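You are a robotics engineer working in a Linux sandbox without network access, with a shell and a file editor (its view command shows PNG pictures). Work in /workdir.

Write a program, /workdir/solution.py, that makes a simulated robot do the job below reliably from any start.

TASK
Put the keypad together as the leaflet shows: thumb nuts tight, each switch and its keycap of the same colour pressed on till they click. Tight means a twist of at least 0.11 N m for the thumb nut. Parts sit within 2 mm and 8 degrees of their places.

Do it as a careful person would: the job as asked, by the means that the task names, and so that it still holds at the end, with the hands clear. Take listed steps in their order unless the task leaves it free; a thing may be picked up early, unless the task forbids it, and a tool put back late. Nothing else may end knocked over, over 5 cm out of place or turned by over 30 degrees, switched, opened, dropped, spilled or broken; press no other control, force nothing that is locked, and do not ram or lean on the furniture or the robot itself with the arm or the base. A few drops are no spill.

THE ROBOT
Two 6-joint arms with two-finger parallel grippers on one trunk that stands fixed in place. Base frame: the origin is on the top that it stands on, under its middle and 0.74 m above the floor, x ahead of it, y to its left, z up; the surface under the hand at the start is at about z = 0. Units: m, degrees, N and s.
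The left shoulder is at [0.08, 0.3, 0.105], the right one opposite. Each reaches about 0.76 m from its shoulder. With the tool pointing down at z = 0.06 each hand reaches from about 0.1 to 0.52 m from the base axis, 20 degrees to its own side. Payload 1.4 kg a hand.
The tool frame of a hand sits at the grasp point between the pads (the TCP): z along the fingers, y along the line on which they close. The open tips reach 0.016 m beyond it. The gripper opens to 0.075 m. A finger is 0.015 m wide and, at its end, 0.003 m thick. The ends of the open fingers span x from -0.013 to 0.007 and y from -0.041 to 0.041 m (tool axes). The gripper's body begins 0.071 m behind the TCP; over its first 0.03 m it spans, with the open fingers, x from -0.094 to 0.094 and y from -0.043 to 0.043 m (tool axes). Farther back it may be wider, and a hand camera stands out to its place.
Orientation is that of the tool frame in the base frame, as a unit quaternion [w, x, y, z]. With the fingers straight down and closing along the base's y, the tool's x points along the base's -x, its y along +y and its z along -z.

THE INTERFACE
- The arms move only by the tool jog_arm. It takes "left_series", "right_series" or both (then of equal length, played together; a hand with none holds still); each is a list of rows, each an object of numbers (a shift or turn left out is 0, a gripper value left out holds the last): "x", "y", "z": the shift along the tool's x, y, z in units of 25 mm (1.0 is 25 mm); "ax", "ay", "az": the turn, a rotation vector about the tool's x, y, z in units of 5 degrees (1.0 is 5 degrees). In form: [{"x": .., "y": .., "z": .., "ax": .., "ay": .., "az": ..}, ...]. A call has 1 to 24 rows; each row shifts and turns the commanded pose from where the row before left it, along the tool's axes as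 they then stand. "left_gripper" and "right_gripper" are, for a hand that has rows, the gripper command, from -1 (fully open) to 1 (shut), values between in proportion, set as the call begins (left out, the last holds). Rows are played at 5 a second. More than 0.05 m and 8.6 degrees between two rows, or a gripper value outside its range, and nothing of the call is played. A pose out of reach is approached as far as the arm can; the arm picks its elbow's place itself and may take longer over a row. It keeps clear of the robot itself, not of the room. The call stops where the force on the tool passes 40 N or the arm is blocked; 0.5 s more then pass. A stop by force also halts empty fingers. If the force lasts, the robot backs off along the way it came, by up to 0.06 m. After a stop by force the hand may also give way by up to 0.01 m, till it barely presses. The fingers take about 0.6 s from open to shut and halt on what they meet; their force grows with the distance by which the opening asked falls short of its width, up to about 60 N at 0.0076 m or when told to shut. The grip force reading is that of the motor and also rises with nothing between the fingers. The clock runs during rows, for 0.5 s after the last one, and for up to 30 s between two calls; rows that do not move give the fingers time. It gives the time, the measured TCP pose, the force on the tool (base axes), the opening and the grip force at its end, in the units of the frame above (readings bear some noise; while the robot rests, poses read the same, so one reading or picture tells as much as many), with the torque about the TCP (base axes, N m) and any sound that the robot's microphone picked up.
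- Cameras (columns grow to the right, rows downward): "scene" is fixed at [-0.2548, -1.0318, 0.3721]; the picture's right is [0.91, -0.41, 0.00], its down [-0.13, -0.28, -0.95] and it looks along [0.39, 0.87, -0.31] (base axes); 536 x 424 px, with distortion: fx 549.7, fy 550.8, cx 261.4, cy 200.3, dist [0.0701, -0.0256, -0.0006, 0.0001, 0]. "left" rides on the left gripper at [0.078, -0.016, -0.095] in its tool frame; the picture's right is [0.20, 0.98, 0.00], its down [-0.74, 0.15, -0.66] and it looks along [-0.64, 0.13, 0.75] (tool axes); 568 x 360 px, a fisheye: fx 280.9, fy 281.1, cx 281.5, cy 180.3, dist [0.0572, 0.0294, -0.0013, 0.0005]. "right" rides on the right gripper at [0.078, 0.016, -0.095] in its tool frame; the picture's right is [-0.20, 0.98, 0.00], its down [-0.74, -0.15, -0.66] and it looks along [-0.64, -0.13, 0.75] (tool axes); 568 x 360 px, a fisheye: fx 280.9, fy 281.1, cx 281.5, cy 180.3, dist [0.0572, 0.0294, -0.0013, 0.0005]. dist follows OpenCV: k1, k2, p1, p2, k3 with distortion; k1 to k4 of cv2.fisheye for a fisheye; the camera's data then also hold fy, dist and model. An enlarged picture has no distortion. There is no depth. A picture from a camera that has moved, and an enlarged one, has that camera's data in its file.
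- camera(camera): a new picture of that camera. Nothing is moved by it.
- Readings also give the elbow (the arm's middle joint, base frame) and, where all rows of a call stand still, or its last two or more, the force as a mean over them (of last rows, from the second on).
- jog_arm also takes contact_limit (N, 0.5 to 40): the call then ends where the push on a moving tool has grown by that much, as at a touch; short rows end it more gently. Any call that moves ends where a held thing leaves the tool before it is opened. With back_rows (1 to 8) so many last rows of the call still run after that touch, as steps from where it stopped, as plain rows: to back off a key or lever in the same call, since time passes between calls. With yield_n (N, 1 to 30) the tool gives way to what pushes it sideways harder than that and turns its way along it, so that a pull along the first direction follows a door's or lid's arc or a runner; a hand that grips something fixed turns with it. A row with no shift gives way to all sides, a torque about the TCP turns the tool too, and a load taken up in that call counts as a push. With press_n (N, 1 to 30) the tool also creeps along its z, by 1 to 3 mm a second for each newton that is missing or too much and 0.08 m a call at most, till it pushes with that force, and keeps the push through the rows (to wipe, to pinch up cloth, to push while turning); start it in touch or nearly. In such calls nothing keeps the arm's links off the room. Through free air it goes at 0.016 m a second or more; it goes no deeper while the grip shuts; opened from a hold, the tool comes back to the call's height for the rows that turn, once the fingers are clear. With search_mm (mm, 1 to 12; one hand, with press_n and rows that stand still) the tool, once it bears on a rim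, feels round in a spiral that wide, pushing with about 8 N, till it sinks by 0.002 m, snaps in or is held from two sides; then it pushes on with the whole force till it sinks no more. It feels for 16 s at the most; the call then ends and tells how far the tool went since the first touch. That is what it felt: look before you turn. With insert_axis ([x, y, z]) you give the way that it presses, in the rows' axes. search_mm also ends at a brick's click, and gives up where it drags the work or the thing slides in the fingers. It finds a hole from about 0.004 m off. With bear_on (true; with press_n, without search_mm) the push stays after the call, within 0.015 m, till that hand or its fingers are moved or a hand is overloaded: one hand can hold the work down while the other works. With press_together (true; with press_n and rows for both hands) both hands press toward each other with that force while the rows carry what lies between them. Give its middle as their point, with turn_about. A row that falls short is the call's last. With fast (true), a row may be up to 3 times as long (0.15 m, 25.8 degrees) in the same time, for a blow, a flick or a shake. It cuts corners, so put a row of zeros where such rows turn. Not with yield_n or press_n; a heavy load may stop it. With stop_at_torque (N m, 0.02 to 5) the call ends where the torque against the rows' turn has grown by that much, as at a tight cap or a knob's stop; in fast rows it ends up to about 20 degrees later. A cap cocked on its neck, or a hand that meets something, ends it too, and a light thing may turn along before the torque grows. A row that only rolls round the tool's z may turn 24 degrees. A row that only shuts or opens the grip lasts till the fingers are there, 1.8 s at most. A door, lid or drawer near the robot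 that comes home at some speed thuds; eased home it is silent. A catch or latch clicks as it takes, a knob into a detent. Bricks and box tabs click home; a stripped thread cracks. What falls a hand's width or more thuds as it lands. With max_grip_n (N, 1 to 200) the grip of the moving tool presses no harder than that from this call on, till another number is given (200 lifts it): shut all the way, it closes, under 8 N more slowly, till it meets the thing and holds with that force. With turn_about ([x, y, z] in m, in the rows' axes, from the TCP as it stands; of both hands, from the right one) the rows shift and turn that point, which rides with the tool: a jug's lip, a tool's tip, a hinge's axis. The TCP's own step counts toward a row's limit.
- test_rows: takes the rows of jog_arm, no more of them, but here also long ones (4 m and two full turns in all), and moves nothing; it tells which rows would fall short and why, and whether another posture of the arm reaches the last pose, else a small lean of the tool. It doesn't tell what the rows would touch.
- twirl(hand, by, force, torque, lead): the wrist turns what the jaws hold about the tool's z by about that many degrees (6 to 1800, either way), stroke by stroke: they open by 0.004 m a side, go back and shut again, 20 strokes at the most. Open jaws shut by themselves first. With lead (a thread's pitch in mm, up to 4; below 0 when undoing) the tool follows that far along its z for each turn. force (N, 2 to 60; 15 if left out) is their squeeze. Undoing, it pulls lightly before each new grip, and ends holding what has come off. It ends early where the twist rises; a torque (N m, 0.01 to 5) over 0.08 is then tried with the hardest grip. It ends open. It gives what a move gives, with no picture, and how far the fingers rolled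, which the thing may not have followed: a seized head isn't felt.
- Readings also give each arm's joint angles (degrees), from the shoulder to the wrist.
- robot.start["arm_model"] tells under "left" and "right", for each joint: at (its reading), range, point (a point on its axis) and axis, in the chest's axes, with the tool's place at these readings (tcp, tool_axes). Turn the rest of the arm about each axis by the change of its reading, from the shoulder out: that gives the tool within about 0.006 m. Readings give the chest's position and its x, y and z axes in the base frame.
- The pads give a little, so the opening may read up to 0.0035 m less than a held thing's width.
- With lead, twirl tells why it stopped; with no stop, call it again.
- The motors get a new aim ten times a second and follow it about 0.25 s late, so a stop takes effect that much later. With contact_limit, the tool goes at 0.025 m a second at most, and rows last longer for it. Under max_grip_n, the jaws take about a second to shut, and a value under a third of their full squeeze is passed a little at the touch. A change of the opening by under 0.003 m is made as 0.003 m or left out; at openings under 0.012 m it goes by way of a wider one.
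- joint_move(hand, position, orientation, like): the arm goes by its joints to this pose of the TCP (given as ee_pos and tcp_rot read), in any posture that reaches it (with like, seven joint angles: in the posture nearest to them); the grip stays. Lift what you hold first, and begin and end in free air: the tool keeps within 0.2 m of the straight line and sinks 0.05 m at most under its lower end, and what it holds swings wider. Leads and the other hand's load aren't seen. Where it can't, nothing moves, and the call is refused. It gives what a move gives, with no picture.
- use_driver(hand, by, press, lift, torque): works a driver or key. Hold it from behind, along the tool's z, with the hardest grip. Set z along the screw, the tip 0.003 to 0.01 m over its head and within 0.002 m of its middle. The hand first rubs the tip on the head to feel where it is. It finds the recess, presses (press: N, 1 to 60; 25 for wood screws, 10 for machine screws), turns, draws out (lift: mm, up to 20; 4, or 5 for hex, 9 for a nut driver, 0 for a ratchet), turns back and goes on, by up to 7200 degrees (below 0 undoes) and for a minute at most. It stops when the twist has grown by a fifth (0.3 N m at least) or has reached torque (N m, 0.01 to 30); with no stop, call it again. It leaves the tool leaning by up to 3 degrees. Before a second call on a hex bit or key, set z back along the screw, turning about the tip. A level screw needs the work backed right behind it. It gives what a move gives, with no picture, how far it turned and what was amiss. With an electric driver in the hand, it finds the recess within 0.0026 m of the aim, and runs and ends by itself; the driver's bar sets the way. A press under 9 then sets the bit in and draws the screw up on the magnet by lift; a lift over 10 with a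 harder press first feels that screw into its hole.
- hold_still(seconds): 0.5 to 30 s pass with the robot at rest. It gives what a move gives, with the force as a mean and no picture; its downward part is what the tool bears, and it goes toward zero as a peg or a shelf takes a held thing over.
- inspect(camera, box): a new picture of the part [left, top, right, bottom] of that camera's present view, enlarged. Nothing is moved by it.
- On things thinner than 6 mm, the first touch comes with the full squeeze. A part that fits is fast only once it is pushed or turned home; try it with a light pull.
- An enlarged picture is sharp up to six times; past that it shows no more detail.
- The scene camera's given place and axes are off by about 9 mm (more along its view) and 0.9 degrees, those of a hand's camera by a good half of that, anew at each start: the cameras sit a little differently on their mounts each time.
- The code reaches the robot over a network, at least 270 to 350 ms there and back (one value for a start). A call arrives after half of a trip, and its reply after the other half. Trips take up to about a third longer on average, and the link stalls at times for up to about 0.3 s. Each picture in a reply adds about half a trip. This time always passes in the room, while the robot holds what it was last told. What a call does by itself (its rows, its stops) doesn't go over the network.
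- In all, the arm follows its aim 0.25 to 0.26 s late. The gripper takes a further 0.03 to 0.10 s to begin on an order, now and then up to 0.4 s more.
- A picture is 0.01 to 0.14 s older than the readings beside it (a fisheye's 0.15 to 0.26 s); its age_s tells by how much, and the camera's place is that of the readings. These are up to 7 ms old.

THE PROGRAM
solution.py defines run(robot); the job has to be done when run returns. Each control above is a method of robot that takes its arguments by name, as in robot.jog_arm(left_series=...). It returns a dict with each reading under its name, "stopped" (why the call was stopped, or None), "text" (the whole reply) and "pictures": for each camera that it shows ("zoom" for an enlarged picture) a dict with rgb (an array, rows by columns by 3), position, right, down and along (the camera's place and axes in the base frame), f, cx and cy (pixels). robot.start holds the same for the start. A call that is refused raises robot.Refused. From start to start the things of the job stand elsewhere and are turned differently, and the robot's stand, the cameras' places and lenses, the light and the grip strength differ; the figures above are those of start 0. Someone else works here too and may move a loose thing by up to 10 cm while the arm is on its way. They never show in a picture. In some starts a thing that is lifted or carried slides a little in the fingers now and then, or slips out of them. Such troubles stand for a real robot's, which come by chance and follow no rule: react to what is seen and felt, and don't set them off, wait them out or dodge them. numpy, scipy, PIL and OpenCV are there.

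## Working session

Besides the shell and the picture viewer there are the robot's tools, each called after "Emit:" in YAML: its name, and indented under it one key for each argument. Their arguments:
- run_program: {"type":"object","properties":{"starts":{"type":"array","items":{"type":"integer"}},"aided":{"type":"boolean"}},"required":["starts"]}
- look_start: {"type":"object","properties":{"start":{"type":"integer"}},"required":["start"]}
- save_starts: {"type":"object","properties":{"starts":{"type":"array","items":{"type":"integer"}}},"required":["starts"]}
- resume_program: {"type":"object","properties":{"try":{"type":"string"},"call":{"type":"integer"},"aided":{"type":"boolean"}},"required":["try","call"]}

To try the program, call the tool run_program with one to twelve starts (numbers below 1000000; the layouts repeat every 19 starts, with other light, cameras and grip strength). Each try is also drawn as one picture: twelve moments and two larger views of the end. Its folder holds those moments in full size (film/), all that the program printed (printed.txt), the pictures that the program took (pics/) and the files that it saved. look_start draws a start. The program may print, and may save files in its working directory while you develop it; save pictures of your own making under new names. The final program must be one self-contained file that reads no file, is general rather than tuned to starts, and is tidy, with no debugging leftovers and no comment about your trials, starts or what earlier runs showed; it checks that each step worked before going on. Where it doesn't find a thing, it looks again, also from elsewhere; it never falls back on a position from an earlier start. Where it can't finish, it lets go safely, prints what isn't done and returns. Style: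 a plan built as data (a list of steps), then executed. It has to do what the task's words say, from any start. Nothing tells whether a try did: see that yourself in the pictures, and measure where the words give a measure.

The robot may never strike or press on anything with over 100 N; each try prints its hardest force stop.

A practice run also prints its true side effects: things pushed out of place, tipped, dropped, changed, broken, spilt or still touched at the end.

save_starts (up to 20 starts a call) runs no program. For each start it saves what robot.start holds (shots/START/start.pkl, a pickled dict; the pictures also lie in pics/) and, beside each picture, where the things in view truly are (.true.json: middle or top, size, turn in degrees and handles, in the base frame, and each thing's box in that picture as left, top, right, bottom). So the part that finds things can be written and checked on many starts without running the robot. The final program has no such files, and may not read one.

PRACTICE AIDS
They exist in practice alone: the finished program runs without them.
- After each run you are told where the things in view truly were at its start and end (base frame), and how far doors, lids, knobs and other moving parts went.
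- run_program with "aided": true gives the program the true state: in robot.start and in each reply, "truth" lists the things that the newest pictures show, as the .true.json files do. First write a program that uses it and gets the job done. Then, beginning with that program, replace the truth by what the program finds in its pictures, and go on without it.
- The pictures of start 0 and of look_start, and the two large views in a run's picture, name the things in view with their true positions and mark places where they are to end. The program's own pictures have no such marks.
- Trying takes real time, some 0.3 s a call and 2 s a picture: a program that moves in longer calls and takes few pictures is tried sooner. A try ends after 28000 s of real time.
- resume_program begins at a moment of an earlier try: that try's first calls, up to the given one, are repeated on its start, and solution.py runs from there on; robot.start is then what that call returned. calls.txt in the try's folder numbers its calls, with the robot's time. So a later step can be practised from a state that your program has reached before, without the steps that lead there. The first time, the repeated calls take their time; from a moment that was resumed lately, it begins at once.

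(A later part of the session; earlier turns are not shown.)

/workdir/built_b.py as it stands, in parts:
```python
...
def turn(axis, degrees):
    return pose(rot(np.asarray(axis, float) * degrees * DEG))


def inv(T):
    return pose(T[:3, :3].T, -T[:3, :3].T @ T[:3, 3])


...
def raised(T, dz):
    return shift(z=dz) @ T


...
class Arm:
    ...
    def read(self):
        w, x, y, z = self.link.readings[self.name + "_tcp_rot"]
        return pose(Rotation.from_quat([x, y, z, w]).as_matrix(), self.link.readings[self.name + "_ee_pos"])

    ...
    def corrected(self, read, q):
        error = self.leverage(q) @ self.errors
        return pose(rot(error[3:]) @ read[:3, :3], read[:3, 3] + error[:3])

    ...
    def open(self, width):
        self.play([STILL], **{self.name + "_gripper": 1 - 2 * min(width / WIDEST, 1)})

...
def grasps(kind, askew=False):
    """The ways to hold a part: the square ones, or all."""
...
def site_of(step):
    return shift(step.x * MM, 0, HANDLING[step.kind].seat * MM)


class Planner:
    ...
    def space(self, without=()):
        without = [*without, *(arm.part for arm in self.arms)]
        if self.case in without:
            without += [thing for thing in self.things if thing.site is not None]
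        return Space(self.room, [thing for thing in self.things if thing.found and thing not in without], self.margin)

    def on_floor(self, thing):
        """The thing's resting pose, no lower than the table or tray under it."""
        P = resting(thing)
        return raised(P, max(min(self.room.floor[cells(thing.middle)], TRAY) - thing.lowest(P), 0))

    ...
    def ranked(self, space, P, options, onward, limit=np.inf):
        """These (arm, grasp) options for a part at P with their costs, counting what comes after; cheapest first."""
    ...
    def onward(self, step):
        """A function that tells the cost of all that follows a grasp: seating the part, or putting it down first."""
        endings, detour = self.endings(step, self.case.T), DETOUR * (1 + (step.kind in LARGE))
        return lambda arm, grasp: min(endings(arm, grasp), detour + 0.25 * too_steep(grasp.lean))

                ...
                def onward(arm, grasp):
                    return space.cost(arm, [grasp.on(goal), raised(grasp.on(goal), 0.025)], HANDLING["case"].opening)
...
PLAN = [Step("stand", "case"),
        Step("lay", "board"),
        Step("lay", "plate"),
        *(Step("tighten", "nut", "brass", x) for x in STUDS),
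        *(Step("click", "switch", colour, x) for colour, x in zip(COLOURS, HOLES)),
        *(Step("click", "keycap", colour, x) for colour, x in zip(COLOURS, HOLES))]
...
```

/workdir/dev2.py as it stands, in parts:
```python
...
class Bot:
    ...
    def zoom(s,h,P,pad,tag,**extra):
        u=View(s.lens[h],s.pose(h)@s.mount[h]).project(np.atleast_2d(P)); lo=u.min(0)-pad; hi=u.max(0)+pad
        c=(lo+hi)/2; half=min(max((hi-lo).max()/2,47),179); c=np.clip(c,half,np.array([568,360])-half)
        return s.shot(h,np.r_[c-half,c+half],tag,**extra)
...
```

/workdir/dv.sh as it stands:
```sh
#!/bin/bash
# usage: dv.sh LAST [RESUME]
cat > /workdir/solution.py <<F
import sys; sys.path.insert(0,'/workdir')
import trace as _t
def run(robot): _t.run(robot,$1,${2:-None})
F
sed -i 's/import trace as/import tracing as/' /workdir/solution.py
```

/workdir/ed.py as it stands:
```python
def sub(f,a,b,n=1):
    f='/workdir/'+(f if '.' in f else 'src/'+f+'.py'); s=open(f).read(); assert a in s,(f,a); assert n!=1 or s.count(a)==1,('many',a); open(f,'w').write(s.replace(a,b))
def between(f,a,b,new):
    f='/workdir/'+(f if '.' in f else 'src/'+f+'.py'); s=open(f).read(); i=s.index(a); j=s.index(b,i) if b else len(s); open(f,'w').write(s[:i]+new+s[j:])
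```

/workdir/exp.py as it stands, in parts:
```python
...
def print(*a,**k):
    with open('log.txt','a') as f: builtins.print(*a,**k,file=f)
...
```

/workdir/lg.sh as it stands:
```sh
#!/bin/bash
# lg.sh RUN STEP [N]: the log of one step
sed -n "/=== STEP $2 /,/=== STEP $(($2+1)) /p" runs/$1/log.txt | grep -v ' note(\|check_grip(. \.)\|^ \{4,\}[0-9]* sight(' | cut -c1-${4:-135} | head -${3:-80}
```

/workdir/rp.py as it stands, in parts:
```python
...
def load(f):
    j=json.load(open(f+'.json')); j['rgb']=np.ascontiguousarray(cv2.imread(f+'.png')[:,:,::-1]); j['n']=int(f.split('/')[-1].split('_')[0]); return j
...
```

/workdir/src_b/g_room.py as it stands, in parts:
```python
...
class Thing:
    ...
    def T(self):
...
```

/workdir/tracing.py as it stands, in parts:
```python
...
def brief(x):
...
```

```bash
cd /workdir && ./dv.sh 17 && cat solution.py
```

```text
import sys; sys.path.insert(0,'/workdir')
import tracing as _t
def run(robot): _t.run(robot,17,None)
```

Emit:
run_program:
  starts: [40,46,43,45]

```text
start 40: the program ran to its end; ended at 1633 s after 1180 calls; force stops 0; side effects: none; picture: runs/062_start40/film.png
truly, at the start (base frame, m): keypad case middle [0.3, 0.07, 0.015], turned -90.0 degrees; circuit board middle [0.397, 0.344, 0.013], turned -95.0 degrees; switch plate middle [0.347, -0.177, 0.016], turned -92.0 degrees; thumb nut middle [0.249, 0.201, 0.006], turned -30.0 degrees; thumb nut middle [0.364, -0.013, 0.006], turned -152.0 degrees; orange switch middle [0.449, 0.172, 0.008], turned -173.0 degrees; yellow switch middle [0.159, 0.279, 0.006], turned -13.0 degrees; green switch middle [0.39, 0.436, 0.014], turned -4.0 degrees; blue switch middle [0.29, 0.214, 0.008], turned -134.0 degrees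; purple switch middle [0.107, 0.112, 0.008], turned -5.0 degrees; red keycap middle [0.432, -0.024, 0.006], turned 157.0 degrees; orange keycap middle [0.338, -0.312, 0.006], turned 57.0 degrees; yellow keycap middle [0.244, 0.037, 0.006], turned -173.0 degrees; green keycap middle [0.202, -0.254, 0.012], turned -58.0 degrees; blue keycap middle [0.132, -0.122, 0.01], turned 120.0 degrees; purple keycap middle [0.166, -0.017, 0.006], turned 84.0 degrees
truly, at the end (base frame, m): keypad case middle [0.3, 0.07, 0.015], turned -90.0 degrees; circuit board middle [0.301, 0.07, 0.014], turned -90.0 degrees; switch plate middle [0.299, 0.07, 0.02], turned -91.0 degrees; thumb nut middle [0.3, 0.156, 0.028], turned 47.0 degrees; thumb nut middle [0.299, -0.016, 0.028], turned -117.0 degrees; red switch middle [0.3, 0.118, 0.025], turned 179.0 degrees; green switch middle [0.3, 0.061, 0.025], turned -91.0 degrees; red keycap middle [0.3, 0.118, 0.035], turned 90.0 degrees; orange keycap middle [0.3, 0.099, 0.035], turned 179.0 degrees; yellow keycap middle [0.3, 0.08, 0.035], turned 180.0 degrees; green keycap middle [0.3, 0.061, 0.035], turned -91.0 degrees; blue keycap middle [0.299, 0.042, 0.035], turned 179.0 degrees; purple keycap middle [0.299, 0.023, 0.035], turned 90.0 degrees; switch board middle [0.31, 0.351, 0.007], turned -95.0 degrees; cell middle [0.32, -0.49, 0.015], turned -90.0 degrees; rest middle [0.32, -0.49, 0.007], turned -90.0 degrees
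click the orange switch: the left arm was stopped in row 2 (left hand): the held thing left the tool; the comm
undone 0

start 46: the program ran to its end; ended at 675 s after 464 calls; force stops 0; side effects: none; picture: runs/062_start46/film.png
truly, at the start (base frame, m): keypad case middle [0.395, -0.024, 0.015], turned -17.0 degrees; circuit board middle [0.462, 0.166, 0.013], turned -85.0 degrees; switch plate middle [0.45, -0.32, 0.016], turned -90.0 degrees; thumb nut middle [0.301, 0.263, 0.008], turned -175.0 degrees; thumb nut middle [0.341, -0.427, 0.007], turned -157.0 degrees; red switch middle [0.166, 0.095, 0.008], turned -92.0 degrees; orange switch middle [0.36, -0.188, 0.008], turned 55.0 degrees; yellow switch middle [0.388, -0.131, 0.008], turned 71.0 degrees; green switch middle [0.171, -0.08, 0.008], turned -116.0 degrees; blue switch middle [0.303, 0.127, 0.014], turned -15.0 degrees; purple switch middle [0.276, 0.213, 0.014], turned 20.0 degrees; red keycap middle [0.501, -0.121, 0.006], turned 88.0 degrees; orange keycap middle [0.25, -0.026, 0.006], turned 4.0 degrees; yellow keycap middle [0.318, -0.128, 0.006], turned -37.0 degrees; green keycap middle [0.397, -0.376, 0.012], turned 95.0 degrees; blue keycap middle [0.497, -0.344, 0.009], turned -101.0 degrees
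truly, at the end (base frame, m): keypad case middle [0.381, -0.046, 0.015], turned -40.0 degrees; circuit board middle [0.382, -0.045, 0.014], turned -40.0 degrees; switch plate middle [0.381, -0.047, 0.02], turned -40.0 degrees; thumb nut middle [0.301, 0.263, 0.008], turned -175.0 degrees; thumb nut middle [0.315, 0.009, 0.028], turned 53.0 degrees; red switch middle [0.166, 0.095, 0.008], turned -92.0 degrees; orange switch middle [0.36, -0.188, 0.008], turned 55.0 degrees; yellow switch middle [0.388, -0.131, 0.008], turned 71.0 degrees; green switch middle [0.171, -0.08, 0.008], turned -116.0 degrees; blue switch middle [0.303, 0.127, 0.014], turned -15.0 degrees; purple switch middle [0.276, 0.213, 0.014], turned 20.0 degrees; red keycap middle [0.501, -0.121, 0.006], turned 88.0 degrees; orange keycap middle [0.25, -0.026, 0.006], turned 4.0 degrees; yellow keycap middle [0.318, -0.128, 0.006], turned -37.0 degrees; green keycap middle [0.397, -0.376, 0.012], turned 95.0 degrees; blue keycap middle [0.497, -0.344, 0.009], turned -101.0 degrees
lay the board: it doesn't lie on its seat
tighten the brass nut: it is tight but not down
tighten the brass nut: it is tight but not down
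tighten the brass nut: it is tight but not down
tighten the brass nut: it is tight but not down
tighten the brass nut: it is tight but not down
tighten the brass nut: it is tight but not down
tighten the brass nut: it is tight but not down
tighten the brass nut: it is tight but not down
tighten the brass nut: it is tight but not down
tighten the brass nut: it is tight but not down
tighten the brass nut: it is tight but not down
tighten the brass nut: it is tight but not down
undone 14

start 43: the program ran to its end; ended at 1956 s after 1381 calls; force stops 0; side effects: none; picture: runs/062_start43/film.png
truly, at the start (base frame, m): keypad case middle [0.356, 0.216, 0.015], turned -95.0 degrees; circuit board middle [0.452, 0.46, 0.013], turned -90.0 degrees; switch plate middle [0.45, -0.02, 0.016], turned -90.0 degrees; thumb nut middle [0.504, 0.455, 0.006], turned -40.0 degrees; thumb nut middle [0.356, -0.132, 0.008], turned 0.0 degrees; red switch middle [0.297, 0.394, 0.014], turned -88.0 degrees; orange switch middle [0.457, 0.191, 0.008], turned 150.0 degrees; yellow switch middle [0.295, 0.29, 0.008], turned 16.0 degrees; green switch middle [0.207, 0.423, 0.008], turned 121.0 degrees; blue switch middle [0.467, 0.368, 0.014], turned 136.0 degrees; purple switch middle [0.394, 0.477, 0.014], turned -153.0 degrees; red keycap middle [0.499, -0.012, 0.009], turned -63.0 degrees; orange keycap middle [0.309, -0.113, 0.012], turned -152.0 degrees; yellow keycap middle [0.57, -0.036, 0.006], turned -6.0 degrees; green keycap middle [0.276, 0.247, 0.006], turned -173.0 degrees; blue keycap middle [0.223, -0.148, 0.006], turned -15.0 degrees
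truly, at the end (base frame, m): keypad case middle [0.358, 0.216, 0.015], turned -96.0 degrees; circuit board middle [0.36, 0.215, 0.014], turned -96.0 degrees; switch plate middle [0.358, 0.215, 0.02], turned -96.0 degrees; thumb nut middle [0.366, 0.301, 0.028], turned 121.0 degrees; thumb nut middle [0.349, 0.13, 0.028], turned -32.0 degrees; red switch middle [0.362, 0.263, 0.025], turned 84.0 degrees; orange switch middle [0.36, 0.244, 0.025], turned 174.0 degrees; green switch middle [0.357, 0.206, 0.025], turned 84.0 degrees; blue switch middle [0.355, 0.187, 0.025], turned 85.0 degrees; purple switch middle [0.353, 0.168, 0.025], turned 84.0 degrees; red keycap middle [0.362, 0.263, 0.035], turned 84.0 degrees; orange keycap middle [0.36, 0.244, 0.035], turned -6.0 degrees; yellow keycap middle [0.358, 0.225, 0.035], turned -95.0 degrees; green keycap middle [0.357, 0.206, 0.035], turned 85.0 degrees; blue keycap middle [0.355, 0.187, 0.035], turned -5.0 degrees; purple keycap middle [0.353, 0.168, 0.035], turned -95.0 degrees
click the red switch: the left arm was stopped in row 10 (left hand): the held thing left the tool; the comman
click the green switch: the left arm was stopped in row 3 (left hand): the held thing left the tool; the comma
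undone 0

start 45: the program ran to its end; ended at 1732 s after 1256 calls; force stops 0; side effects: none; picture: runs/062_start45/film.png
truly, at the start (base frame, m): keypad case middle [0.36, -0.175, 0.015], turned -85.0 degrees; circuit board middle [0.43, 0.06, 0.013], turned -86.0 degrees; switch plate middle [0.444, -0.431, 0.016], turned -91.0 degrees; thumb nut middle [0.267, -0.129, 0.006], turned -152.0 degrees; thumb nut middle [0.291, -0.476, 0.012], turned 125.0 degrees; red switch middle [0.427, -0.183, 0.008], turned -129.0 degrees; orange switch middle [0.138, 0.191, 0.008], turned -38.0 degrees; yellow switch middle [0.199, -0.205, 0.008], turned -147.0 degrees; green switch middle [0.295, -0.294, 0.008], turned -118.0 degrees; blue switch middle [0.532, 0.093, 0.008], turned 137.0 degrees; purple switch middle [0.469, -0.097, 0.008], turned 142.0 degrees; orange keycap middle [0.174, -0.577, 0.006], turned -93.0 degrees; yellow keycap middle [0.39, -0.347, 0.012], turned -102.0 degrees; green keycap middle [0.258, -0.196, 0.006], turned 101.0 degrees; blue keycap middle [0.473, -0.17, 0.006], turned 89.0 degrees; purple keycap middle [0.159, -0.216, 0.006], turned -175.0 degrees
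truly, at the end (base frame, m): keypad case middle [0.359, -0.175, 0.015], turned -85.0 degrees; circuit board middle [0.361, -0.175, 0.014], turned -85.0 degrees; switch plate middle [0.359, -0.175, 0.02], turned 95.0 degrees; thumb nut middle [0.366, -0.261, 0.028], turned -125.0 degrees; thumb nut middle [0.352, -0.089, 0.028], turned -75.0 degrees; red switch middle [0.355, -0.128, 0.025], turned -85.0 degrees; orange switch middle [0.356, -0.147, 0.025], turned -175.0 degrees; yellow switch middle [0.358, -0.166, 0.025], turned 5.0 degrees; green switch middle [0.36, -0.185, 0.025], turned -175.0 degrees; blue switch middle [0.361, -0.204, 0.025], turned 5.0 degrees; purple switch middle [0.363, -0.223, 0.025], turned -85.0 degrees; red keycap middle [0.355, -0.128, 0.035], turned -174.0 degrees; orange keycap middle [0.356, -0.147, 0.035], turned 95.0 degrees; yellow keycap middle [0.358, -0.166, 0.035], turned 5.0 degrees; green keycap middle [0.36, -0.185, 0.035], turned 5.0 degrees; blue keycap middle [0.361, -0.204, 0.035], turned 95.0 degrees
click the orange switch: the orange switch doesn't go onto its seat
undone 0
```

```bash
cd /workdir && grep -n 'locate_on_case\|PRINT\|screw_down\|fed' runs/062_start46/log.txt | cut -c1-140 | sed -n '1,24p'; ./lg.sh 062_start46 3 400 130 | grep -A14 -m1 -B14 'PRINT'; ls runs/062_start46/dbg | grep brass | tail -22 | tr '\n' ' '
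```

```text
154:    = ('fed', '[0.46 4.73]', 'F[-0.6, 0.8, 0.2] w28.9')
161:156 locate_on_case(L board) -> [<1 -0 17 h-0 t1> .] [ 1.4 -0.3  1.8  0.1 -0.8 -0.2] 
162:PRINT lay the board: it doesn't lie on its seat
212:    = ('fed', '[0.519 3.67]', 'F[1.8, 1.7, 2.6] w29.1')
219:192 locate_on_case(R board) -> [<-0 -0 16 h-0 t0> .] [-0.1 -0.1  0.6 -0.3  0.3 -0.1] 
289:    = ('fed', '[-0.23 6.18]', 'F[2.5, 1.9, 2.7] w33.3')
296:234 locate_on_case(R plate) -> [<0 -0 18 h-180 t1> .] [-0.3  0.  -0.4  1.   0.1  0. ] 
392:    = ('fed', '[8.2 6.97]', 'F[0.8, 0.5, 3.0] w15.6')
430:    = ('fed', '[3.56 3.74]', 'F[-0.3, -0.3, 0.3] w15.6')
431:309 screw_down(R brass nut True)
505:405 locate_on_case(R brass nut) -> [<-86 -0 24 h-180 t0> .] [ 0.4  0.3  1.7  0.2  0.2 -0. ] 
506:405 screw_down(R brass nut False)
531:427 locate_on_case(R brass nut) -> [<-86 -0 24 h-180 t1> .] [ 0.1  0.1 -0.4  0.8  0.5 -0.2] 
532:PRINT tighten the brass nut: it is tight but not down
537:430 locate_on_case(R brass nut) -> [<-86 -0 24 h-180 t1> .] [ 0.1  0.1 -0.1  0.8  0.4 -0.2] 
538:PRINT tighten the brass nut: it is tight but not down
543:433 locate_on_case(R brass nut) -> [<-86 -0 24 h-180 t1> .] [ 0.1  0.1 -0.2  0.8  0.5 -0.2] 
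544:PRINT tighten the brass nut: it is tight but not down
549:436 locate_on_case(R brass nut) -> [<-86 -0 24 h-180 t1> .] [ 0.1  0.2 -0.1  0.5  0.4 -0.2] 
550:PRINT tighten the brass nut: it is tight but not down
555:439 locate_on_case(R brass nut) -> [<-86 -0 24 h180 t1> .] [ 0.1  0.1 -0.3  0.5  0.5 -0.2] 
556:PRINT tighten the brass nut: it is tight but not down
561:442 locate_on_case(R brass nut) -> [<-86 -0 24 h-180 t1> .] [ 0.1  0.1 -0.4  0.3  0.6 -0.2] 
562:PRINT tighten the brass nut: it is tight but not down
  twist 0.15 F[-2.3, -4.6, -0.7] w16.7
  twist 0.02 F[-2.6, -4.7, -0.3] w16.3
  twist -0.02 F[-1.3, -1.7, 0.0] w16.2
  twist -0.01 F[-1.0, -0.6, 0.1] w15.8
  twist 0.06 F[-1.1, -0.7, 0.2] w15.6
  twist 0.13 F[-2.5, -3.2, -0.9] w15.6
  twist 0.27 F[-0.7, -2.0, -0.3] w15.6
  424 open(R 0.03) -> None F[-0.9, -0.9, -0.9] w29.8 tw 0.08 
425 open(R 0.0418) -> None F[-1.1, -1.1, 0.7] w41.7 tw 0.02 
426 settle(R <312 11 72 h-64 t2> 0.006 3) -> None [ 0.2  0.4  5.5 -0.4  0.1  0.2] 
    427 refit case 0.93 n721 d [ 1.5 -0.3 -0.6 -0.1  0.2 -0.1]
  427 sight(R brass nut) -> . 0.93 
  427 refit brass nut 1.07 n246 d [ 0.3  0.1 -1.   2.   1.   0. ]
427 locate_on_case(R brass nut) -> [<-86 -0 24 h-180 t1> .] [ 0.1  0.1 -0.4  0.8  0.5 -0.2] 
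PRINT tighten the brass nut: it is tight but not down
    430 refit case 0.94 n704 d [ 0.1 -0.   0.2 -0.2  0.1  0.1]
  430 sight(R brass nut) -> . 0.94 
  430 refit brass nut 1.07 n246 d [ 0.5  0.  -0.9  2.2  0.6  0. ]
430 locate_on_case(R brass nut) -> [<-86 -0 24 h-180 t1> .] [ 0.1  0.1 -0.1  0.8  0.4 -0.2] 
PRINT tighten the brass nut: it is tight but not down
    433 refit case 0.95 n703 d [-0.1 -0.1 -0.  -0.2  0.1  0.1]
  433 sight(R brass nut) -> . 0.95 
  433 refit brass nut 1.07 n248 d [ 0.4  0.  -1.1  2.1  1.1  0. ]
433 locate_on_case(R brass nut) -> [<-86 -0 24 h-180 t1> .] [ 0.1  0.1 -0.2  0.8  0.5 -0.2] 
PRINT tighten the brass nut: it is tight but not down
    436 refit case 0.94 n701 d [-0.  -0.  -0.  -0.1  0.   0. ]
  436 sight(R brass nut) -> . 0.94 
  436 refit brass nut 1.08 n246 d [ 0.4 -0.  -0.9  1.6  0.9  0. ]
436 locate_on_case(R brass nut) -> [<-86 -0 24 h-180 t1> .] [ 0.1  0.2 -0.1  0.5  0.4 -0.2] 
0239_brass_nut.jpg 0242_brass_nut.jpg 0244_brass_nut.jpg 0244_brass_nut.pkl 0251_brass_nut.jpg 0257_brass_nut.jpg 0405_brass_nut.jpg 0427_brass_nut.jpg 0430_brass_nut.jpg 0433_brass_nut.jpg 0436_brass_nut.jpg 0439_brass_nut.jpg 0442_brass_nut.jpg 0445_brass_nut.jpg 0448_brass_nut.jpg 0451_brass_nut.jpg 0454_brass_nut.jpg 0457_brass_nut.jpg 0460_brass_nut.jpg 
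```

```bash
cd /workdir && D=runs/062_start46/dbg; python - <<'P'
import cv2,numpy as np
D='runs/062_start46/dbg/'
ims=[cv2.imread(D+f) for f in ('0405_brass_nut.jpg','0427_sight.jpg','0460_brass_nut.jpg')]
cv2.imwrite('v/a.png',cv2.resize(np.hstack(ims),None,fx=0.85,fy=0.85))
P
python - <<'P'
import re,glob,numpy as np
H=[]
for f in glob.glob('runs/0[56]*/log.txt'):
    if f[5:8] not in ('054','060','062','052','053','050','051'): continue
    L=open(f).read()
    for m in re.finditer(r'=== STEP [34] .*?(?==== STEP|UNDONE)',L,re.S):
        r=re.findall(r'locate_on_case\((.) brass nut\) -> \[<(-?\d+) -?\d+ (\d+) .*?\] \[(.*?)\]',m.group(0))
        if r: H.append((f[5:16],[x[2] for x in r][:3],len(re.findall('screw_down',m.group(0)))))
from collections import Counter
print(Counter(h[1][0] for h in H),Counter(h[2] for h in H)); print([h for h in H if h[2]>1])
P
sed -n '431,504p' runs/062_start46/log.txt | grep -v 'settle\|refit\|sight\|note' | awk '{printf "%s ", ($1=="twist")? $2 : ($2 ~ /shut/ ? "|" : "")}'; sed -n '506,531p' runs/062_start46/log.txt | awk '{printf "%s ", ($1=="twist")? $2 : ($2 ~ /shut/ ? "|" : "")}'
```

```text
Counter({'22': 24, '23': 16, '21': 5, '24': 2}) Counter({1: 46, 2: 1})
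[('062_start46', ['24', '24', '24'], 2)]
 | 0.09  | 0.06  | 0.05  | 0.07  | 0.08  | 0.05  | 0.09  | 0.09  | 0.09  | 0.06  | 0.05  | 0.08  |  -0.02 0.15 0.17 0.20 0.21 0.21 0.23 0.30          |  -0.13 0.03 0.15 0.02 -0.02 -0.01 0.06 0.13 0.27         
```

View /workdir/v/a.png

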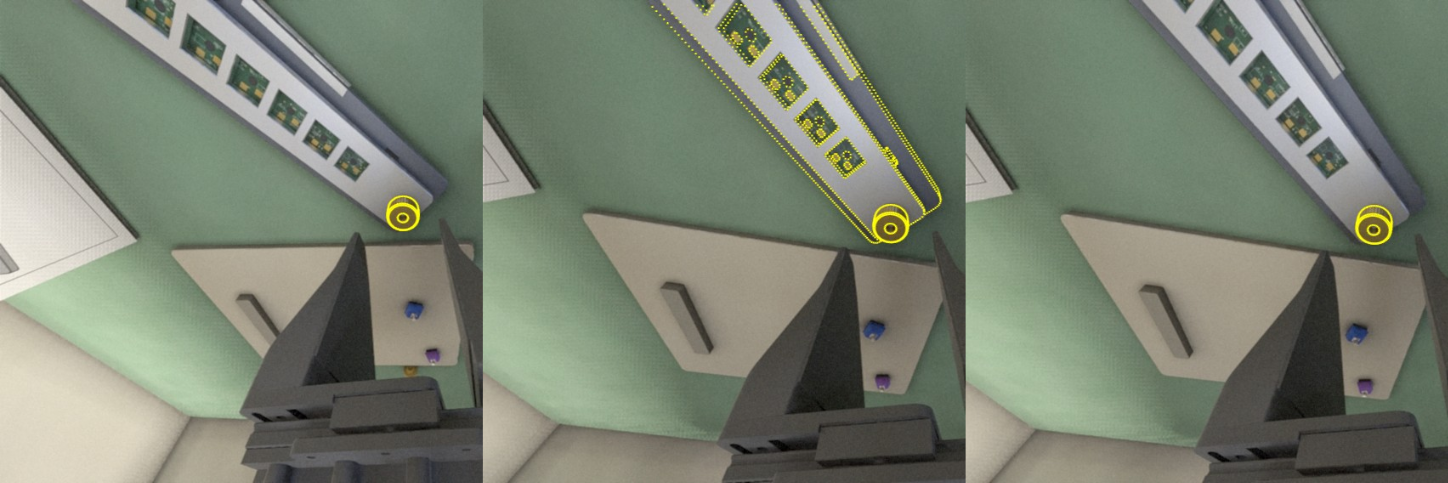

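```bash
cd /workdir && python - <<'P'
import cv2,glob,numpy as np,json
R='runs/061_start40/'
fs=sorted(glob.glob(R+'pics/*zoom.png'),key=lambda f:int(f.split('/')[-1].split('_')[0]))
calls=[l.split() for l in open(R+'calls.txt') if 'inspect' in l]
print(len(fs),len(calls))
sel=[(f,c) for f,c in zip(fs,calls) if 930<float(c[1])<1330]
print([(c[0],c[1]) for f,c in sel])
P
```

```text
344 344
[('625', '936.7'), ('627', '938.7'), ('641', '960.9'), ('644', '964.3'), ('647', '968.6'), ('649', '970.5'), ('661', '990.4'), ('664', '993.9'), ('667', '998.2'), ('669', '1000.2'), ('680', '1017.2'), ('683', '1020.6'), ('686', '1024.8'), ('688', '1026.9'), ('700', '1046.5'), ('703', '1049.8'), ('706', '1054.2'), ('708', '1056.2'), ('720', '1075.9'), ('723', '1079.4'), ('726', '1084.1'), ('728', '1086.0'), ('741', '1107.2'), ('746', '1113.6'), ('749', '1116.8'), ('751', '1118.6'), ('755', '1123.6'), ('759', '1128.0'), ('761', '1130.0'), ('763', '1131.8'), ('765', '1133.7'), ('767', '1135.5'), ('769', '1137.3'), ('771', '1139.2'), ('773', '1140.9'), ('775', '1142.6'), ('787', '1162.8'), ('790', '1167.0'), ('792', '1168.9'), ('802', '1184.0'), ('808', '1191.5'), ('812', '1195.3'), ('814', '1197.1'), ('818', '1202.2'), ('829', '1218.9'), ('831', '1221.1'), ('833', '1223.3'), ('835', '1225.6'), ('845', '1241.1'), ('848', '1244.5'), ('850', '1246.3'), ('856', '1254.2'), ('871', '1276.9'), ('873', '1279.1'), ('875', '1281.4'), ('877', '1283.6'), ('879', '1285.7'), ('881', '1287.5'), ('883', '1289.3'), ('892', '1298.6'), ('896', '1301.9'), ('900', '1305.4'), ('902', '1307.2'), ('909', '1316.4'), ('913', '1320.8'), ('915', '1322.9'), ('917', '1324.5'), ('919', '1326.3'), ('921', '1328.1'), ('923', '1329.9')]
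```

```bash
cd /workdir && python - <<'P'
import cv2,glob,numpy as np,json
R='runs/061_start40/'
fs=sorted(glob.glob(R+'pics/*zoom.png'),key=lambda f:int(f.split('/')[-1].split('_')[0]))
calls=[l.split() for l in open(R+'calls.txt') if 'inspect' in l]
d={int(c[0]):f for f,c in zip(fs,calls)}
print([k for k in d if 560<k<630])
ks=[k for k in d if 560<k<625][-5:]+[625,627,641,649,661,688,700,728,741]
ims=[]
for k in ks[-12:]:
    im=cv2.imread(d[k]); im=cv2.resize(np.uint8(255*(im/255.)**0.75),(340,340),interpolation=cv2.INTER_AREA); cv2.putText(im,str(k),(5,20),0,0.7,(0,255,255),2); ims.append(im)
cv2.imwrite('v/a.png',np.vstack([np.hstack(ims[k:k+4]) for k in (0,4,8)]))
P
grep -h -A16 ' tap(' runs/06[02]_start*/log.txt | grep 'tap(\|press(\|heard' | cut -c1-110 | head -40
```

```text
[569, 572, 575, 584, 589, 591, 593, 595, 597, 599, 601, 603, 605, 607, 609, 611, 613, 620, 625, 627]
858 tap(green switch)
    [865 jog_arm] None ['heard: snap']
  865 press(L 30 10) -> None ('F[-1.9, -1.5, 24.0] w0.0', 'z 48.3') 
  866 press(L 6 11) -> None ('F[-3.5, 1.6, 11.1] w0.0', 'z 49.4') 
920 tap(blue switch)
    [928 jog_arm] None ['heard: snap']
  928 press(L 30 10) -> None ('F[-1.5, -1.1, 23.9] w0.0', 'z 48.4') 
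  929 press(L 6 11) -> None ('F[-3.8, 3.2, 10.6] w0.0', 'z 49.3') 
611 tap(orange switch)
    [620 jog_arm] None ['heard: snap']
  620 press(L 30 10) -> None ('F[-2.3, -2.8, 23.0] w0.0', 'z 48.1') 
  621 press(L 6 11) -> None ('F[-4.4, 0.4, 9.9] w0.0', 'z 48.8') 
843 tap(green switch)
    [850 jog_arm] None ['heard: snap']
  850 press(L 30 10) -> None ('F[0.5, -2.4, 22.2] w0.0', 'z 47.8') 
  851 press(L 6 11) -> None ('F[-4.0, 1.9, 10.0] w0.0', 'z 48.7') 
941 tap(purple switch)
    [952 jog_arm] None ['heard: snap']
  952 press(R 30 10) -> None ('F[0.1, -1.3, 20.4] w0.0', 'z 48.5') 
  953 press(R 6 11) -> None ('F[-3.5, -4.4, 10.6] w0.0', 'z 49.2') 
732 tap(orange switch)
    [742 jog_arm] None ['heard: snap']
  742 press(R 30 10) -> None ('F[-1.4, -5.2, 28.7] w0.0', 'z 46.6') 
  743 press(R 6 11) -> None ('F[-1.3, -2.3, 9.6] w0.0', 'z 49.9') 
915 tap(yellow switch)
    [925 jog_arm] None ['heard: snap']
  925 press(L 30 10) -> None ('F[0.3, -0.4, 27.7] w0.0', 'z 47.3') 
  926 press(L 6 11) -> None ('F[0.0, 2.0, 7.9] w0.0', 'z 49.1') 
1113 tap(blue switch)
    [1121 jog_arm] None ['heard: snap']
  1121 press(L 30 10) -> None ('F[0.7, -0.6, 27.3] w0.0', 'z 47.1') 
  1122 press(L 6 11) -> None ('F[0.1, 1.0, 7.8] w0.0', 'z 49.4') 
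895 tap(purple switch)
    [902 jog_arm] None ['heard: snap']
  902 press(L 30 10) -> None ('F[-0.6, -2.5, 23.5] w0.0', 'z 48.5') 
  903 press(L 6 11) -> None ('F[-3.2, 2.5, 10.3] w0.0', 'z 49.5') 
1033 tap(blue switch)
    [1042 jog_arm] None ['heard: snap']
  1042 press(L 30 10) -> None ('F[0.6, -0.1, 25.8] w0.0', 'z 47.5') 
  1043 press(L 6 11) -> None ('F[-3.0, 0.7, 9.4] w0.0', 'z 49.2') 
```

View /workdir/v/a.png

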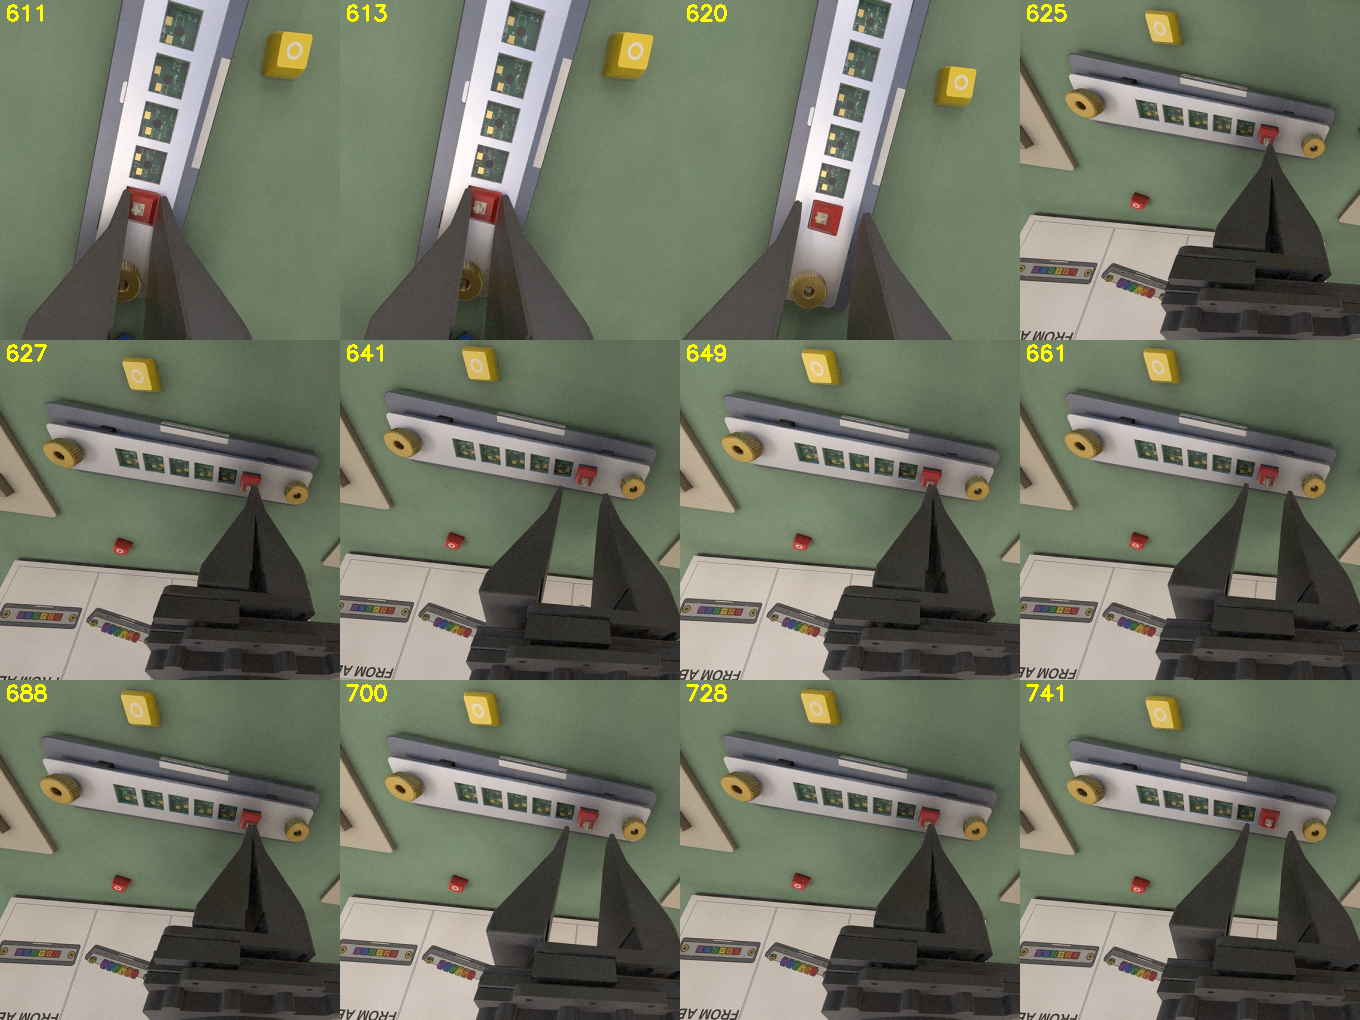

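```bash
cd /workdir && sed -n '/^class Thing/,/^class Room/p' src/g_room.py && cat > u5.py <<'P'
from tracing import *
import tracing
tracing.log=lambda *a,**k:None
for run in ('060_start21','060_start23','060_start34','062_start43','060_start33'):
  for k in (5,8,11,14):
    job,n=pickle.load(open(f'runs/{run}/step{k}.pkl','rb')); pl=job.planner; step=PLAN[k]; part=job.things[k]
    part.T=raised(job.case.T@site_of(step),0.0015)@turn(X,4); part.found=True
    w=list(itertools.islice(pl.ranked(pl.space([part]),pl.on_floor(part),itertools.product(job.hands.arms,grasps(step.kind,True)),pl.onward(step)),2))
    print(run[-2:],step,[(round(c),brief(a),brief(g)) for c,a,g in w])
P
python u5.py
```

```text
class Thing:
    """A part of the keypad, and where it was last seen."""

    def __init__(self, kind, colour=None):
        self.kind, self.colour, self.shape = kind, colour, SHAPES[kind]
        self.hue = HUES.get(colour)
        self.sighting = self.key = self.case = self.site = None
        self.found, self.untouched, self.score, self.stops = False, True, 0.0, 0

    def __str__(self):
        return f"{self.colour or ''} {self.kind}".strip()

    @property
    def T(self):
        if self.site is not None:
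            return self.case.T @ self.site
        arm, read, q, in_tool = self.sighting
        tool = arm.corrected(read, q)
        T = tool @ in_tool
        ray = T[:3, 3] - (tool @ arm.mount)[:3, 3]
        if self.kind in SMALL and norm(ray) > 0.22:  # from afar, its size tells its distance less well than the table
            T = pose(p=ray * (TRAY / 2 - self.lowest(T)) / ray[2]) @ T
        return T

    def lowest(self, T):
        return apply(T, self.shape.corners)[:, 2].min()

    @property
    def middle(self):
        return apply(self.T, self.shape.middle)

    def seen(self, view, T, moved=False):
        self.sighting, self.found = (view.arm, view.read, view.q, inv(view.tool) @ T), True
        if moved or self.key is None:
            self.key = object()

    def left_by(self, arm):
        self.sighting, self.key = (arm, arm.read, arm.q, arm.grip), None

    def squared(self, grip):
        """Its pose in the tool frame once the pads have centred it and, if it is small, turned a side to them."""
        R, degrees = grip[:3, :3], heading(grip[1])
        if self.kind in SMALL:
            R = swing(R @ rot(Z * (degrees - wrap(degrees, SYMMETRY[self.kind])) * DEG) @ X, Y) @ R
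        return pose(R, apply(grip, self.shape.middle) * (1, 0, 1) - R @ self.shape.middle)

    def alike(self, T, like):
        """Of the poses in which the thing looks as it does at T, the one nearest to another."""
        degrees = heading((inv(T) @ like)[:3, 0] + np.cross((inv(T) @ like)[:3, 1], Z))
        return T @ turn(Z, degrees - wrap(degrees, SYMMETRY[self.kind]))


SYMMETRY = {"case": 360, "board": 360, "plate": 180, "nut": 1e-3, "switch": 90, "keycap": 90}
CELL, CORNER, CELLS = 0.003, np.array([-0.3, -0.96]), (400, 640)
GROUND = np.dstack([np.moveaxis(np.indices(CELLS) + 0.5, 0, -1) * CELL + CORNER, np.zeros(CELLS)])
TRAY, STAND = 0.006, 0.014
LEAFLETS_FROM, LEAFLET_SLOPE = 0.41, 1.8
BLOCKED = 50.0


def cells(points):
    index = ((np.asarray(points)[..., :2] - CORNER) / CELL).astype(int).clip(0, np.array(CELLS) - 1)
    return index[..., 0], index[..., 1]


def stamp(layer, points, value):
    """Fill the cells under the hull of these points."""
    return cv2.fillConvexPoly(layer, cv2.convexHull(np.int32(np.transpose(cells(points)[::-1]))), float(value))


def under(points, margin=0.0):
    return widen(stamp(np.zeros(CELLS, np.uint8), points, 1), margin) > 0


def disc(radius):
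    return cv2.getStructuringElement(cv2.MORPH_ELLIPSE, (2 * round(radius / CELL) + 1,) * 2)


def widen(layer, margin):
    return cv2.dilate(layer, disc(margin))


def without_specks(mask, radius):
    return cv2.morphologyEx(np.uint8(mask), cv2.MORPH_OPEN, disc(radius)) > 0


class Room:Traceback (most recent call last):
  File "/workdir/u5.py", line 7, in <module>
    part.T=raised(job.case.T@site_of(step),0.0015)@turn(X,4); part.found=True
    ^^^^^^
AttributeError: property 'T' of 'Thing' object has no setter
```

```bash
cd /workdir && python - <<'P'
from ed import *
sub('u5.py',"part.T=raised(job.case.T@site_of(step),0.0015)@turn(X,4); part.found=True","a,rd,q,it=job.case.sighting; tool=a.corrected(rd,q); P=raised(job.case.T@site_of(step),0.0015)@turn(X,4); part.sighting=(a,rd,q,inv(tool)@P); part.found=True")
sub('u5.py',"pl.on_floor(part)","P")
P
python u5.py
```

```text
21 click the red switch [(3, 'L', 'g(90,0,0)'), (4, 'L', 'g(90,12,0)')]
21 click the green switch [(4, 'L', 'g(0,0,0)'), (6, 'L', 'g(0,-12,0)')]
21 click the red keycap [(4, 'L', 'g(90,0,0)'), (5, 'L', 'g(0,0,0)')]
21 click the green keycap [(4, 'L', 'g(0,0,0)'), (6, 'L', 'g(0,-12,0)')]
23 click the red switch [(6, 'L', 'g(270,-12,0)'), (7, 'L', 'g(270,0,0)')]
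23 click the green switch [(7, 'L', 'g(0,0,0)'), (8, 'L', 'g(180,0,0)')]
23 click the red keycap [(6, 'L', 'g(270,0,0)'), (7, 'L', 'g(0,0,0)')]
23 click the green keycap [(8, 'L', 'g(180,0,0)'), (8, 'L', 'g(0,0,0)')]
34 click the red switch [(2, 'L', 'g(180,0,0)'), (3, 'L', 'g(90,-12,0)')]
34 click the green switch [(4, 'L', 'g(180,0,0)'), (6, 'L', 'g(180,-12,0)')]
34 click the red keycap [(2, 'L', 'g(180,0,0)'), (4, 'L', 'g(180,-12,0)')]
34 click the green keycap [(3, 'L', 'g(180,0,0)'), (6, 'L', 'g(180,-12,0)')]
43 click the red switch [(1, 'L', 'g(90,0,0)'), (3, 'L', 'g(0,0,0)')]
43 click the green switch [(4, 'L', 'g(0,0,0)'), (5, 'L', 'g(180,0,0)')]
43 click the red keycap [(2, 'L', 'g(90,0,0)'), (3, 'L', 'g(0,0,0)')]
43 click the green keycap [(4, 'L', 'g(0,0,0)'), (5, 'L', 'g(180,0,0)')]
33 click the red switch [(4, 'R', 'g(90,12,0)'), (5, 'R', 'g(0,0,0)')]
33 click the green switch [(4, 'R', 'g(0,0,0)'), (6, 'R', 'g(0,-12,0)')]
33 click the red keycap [(4, 'R', 'g(0,0,0)'), (4, 'R', 'g(90,12,0)')]
33 click the green keycap [(4, 'R', 'g(0,0,0)'), (6, 'R', 'g(0,12,0)')]
```

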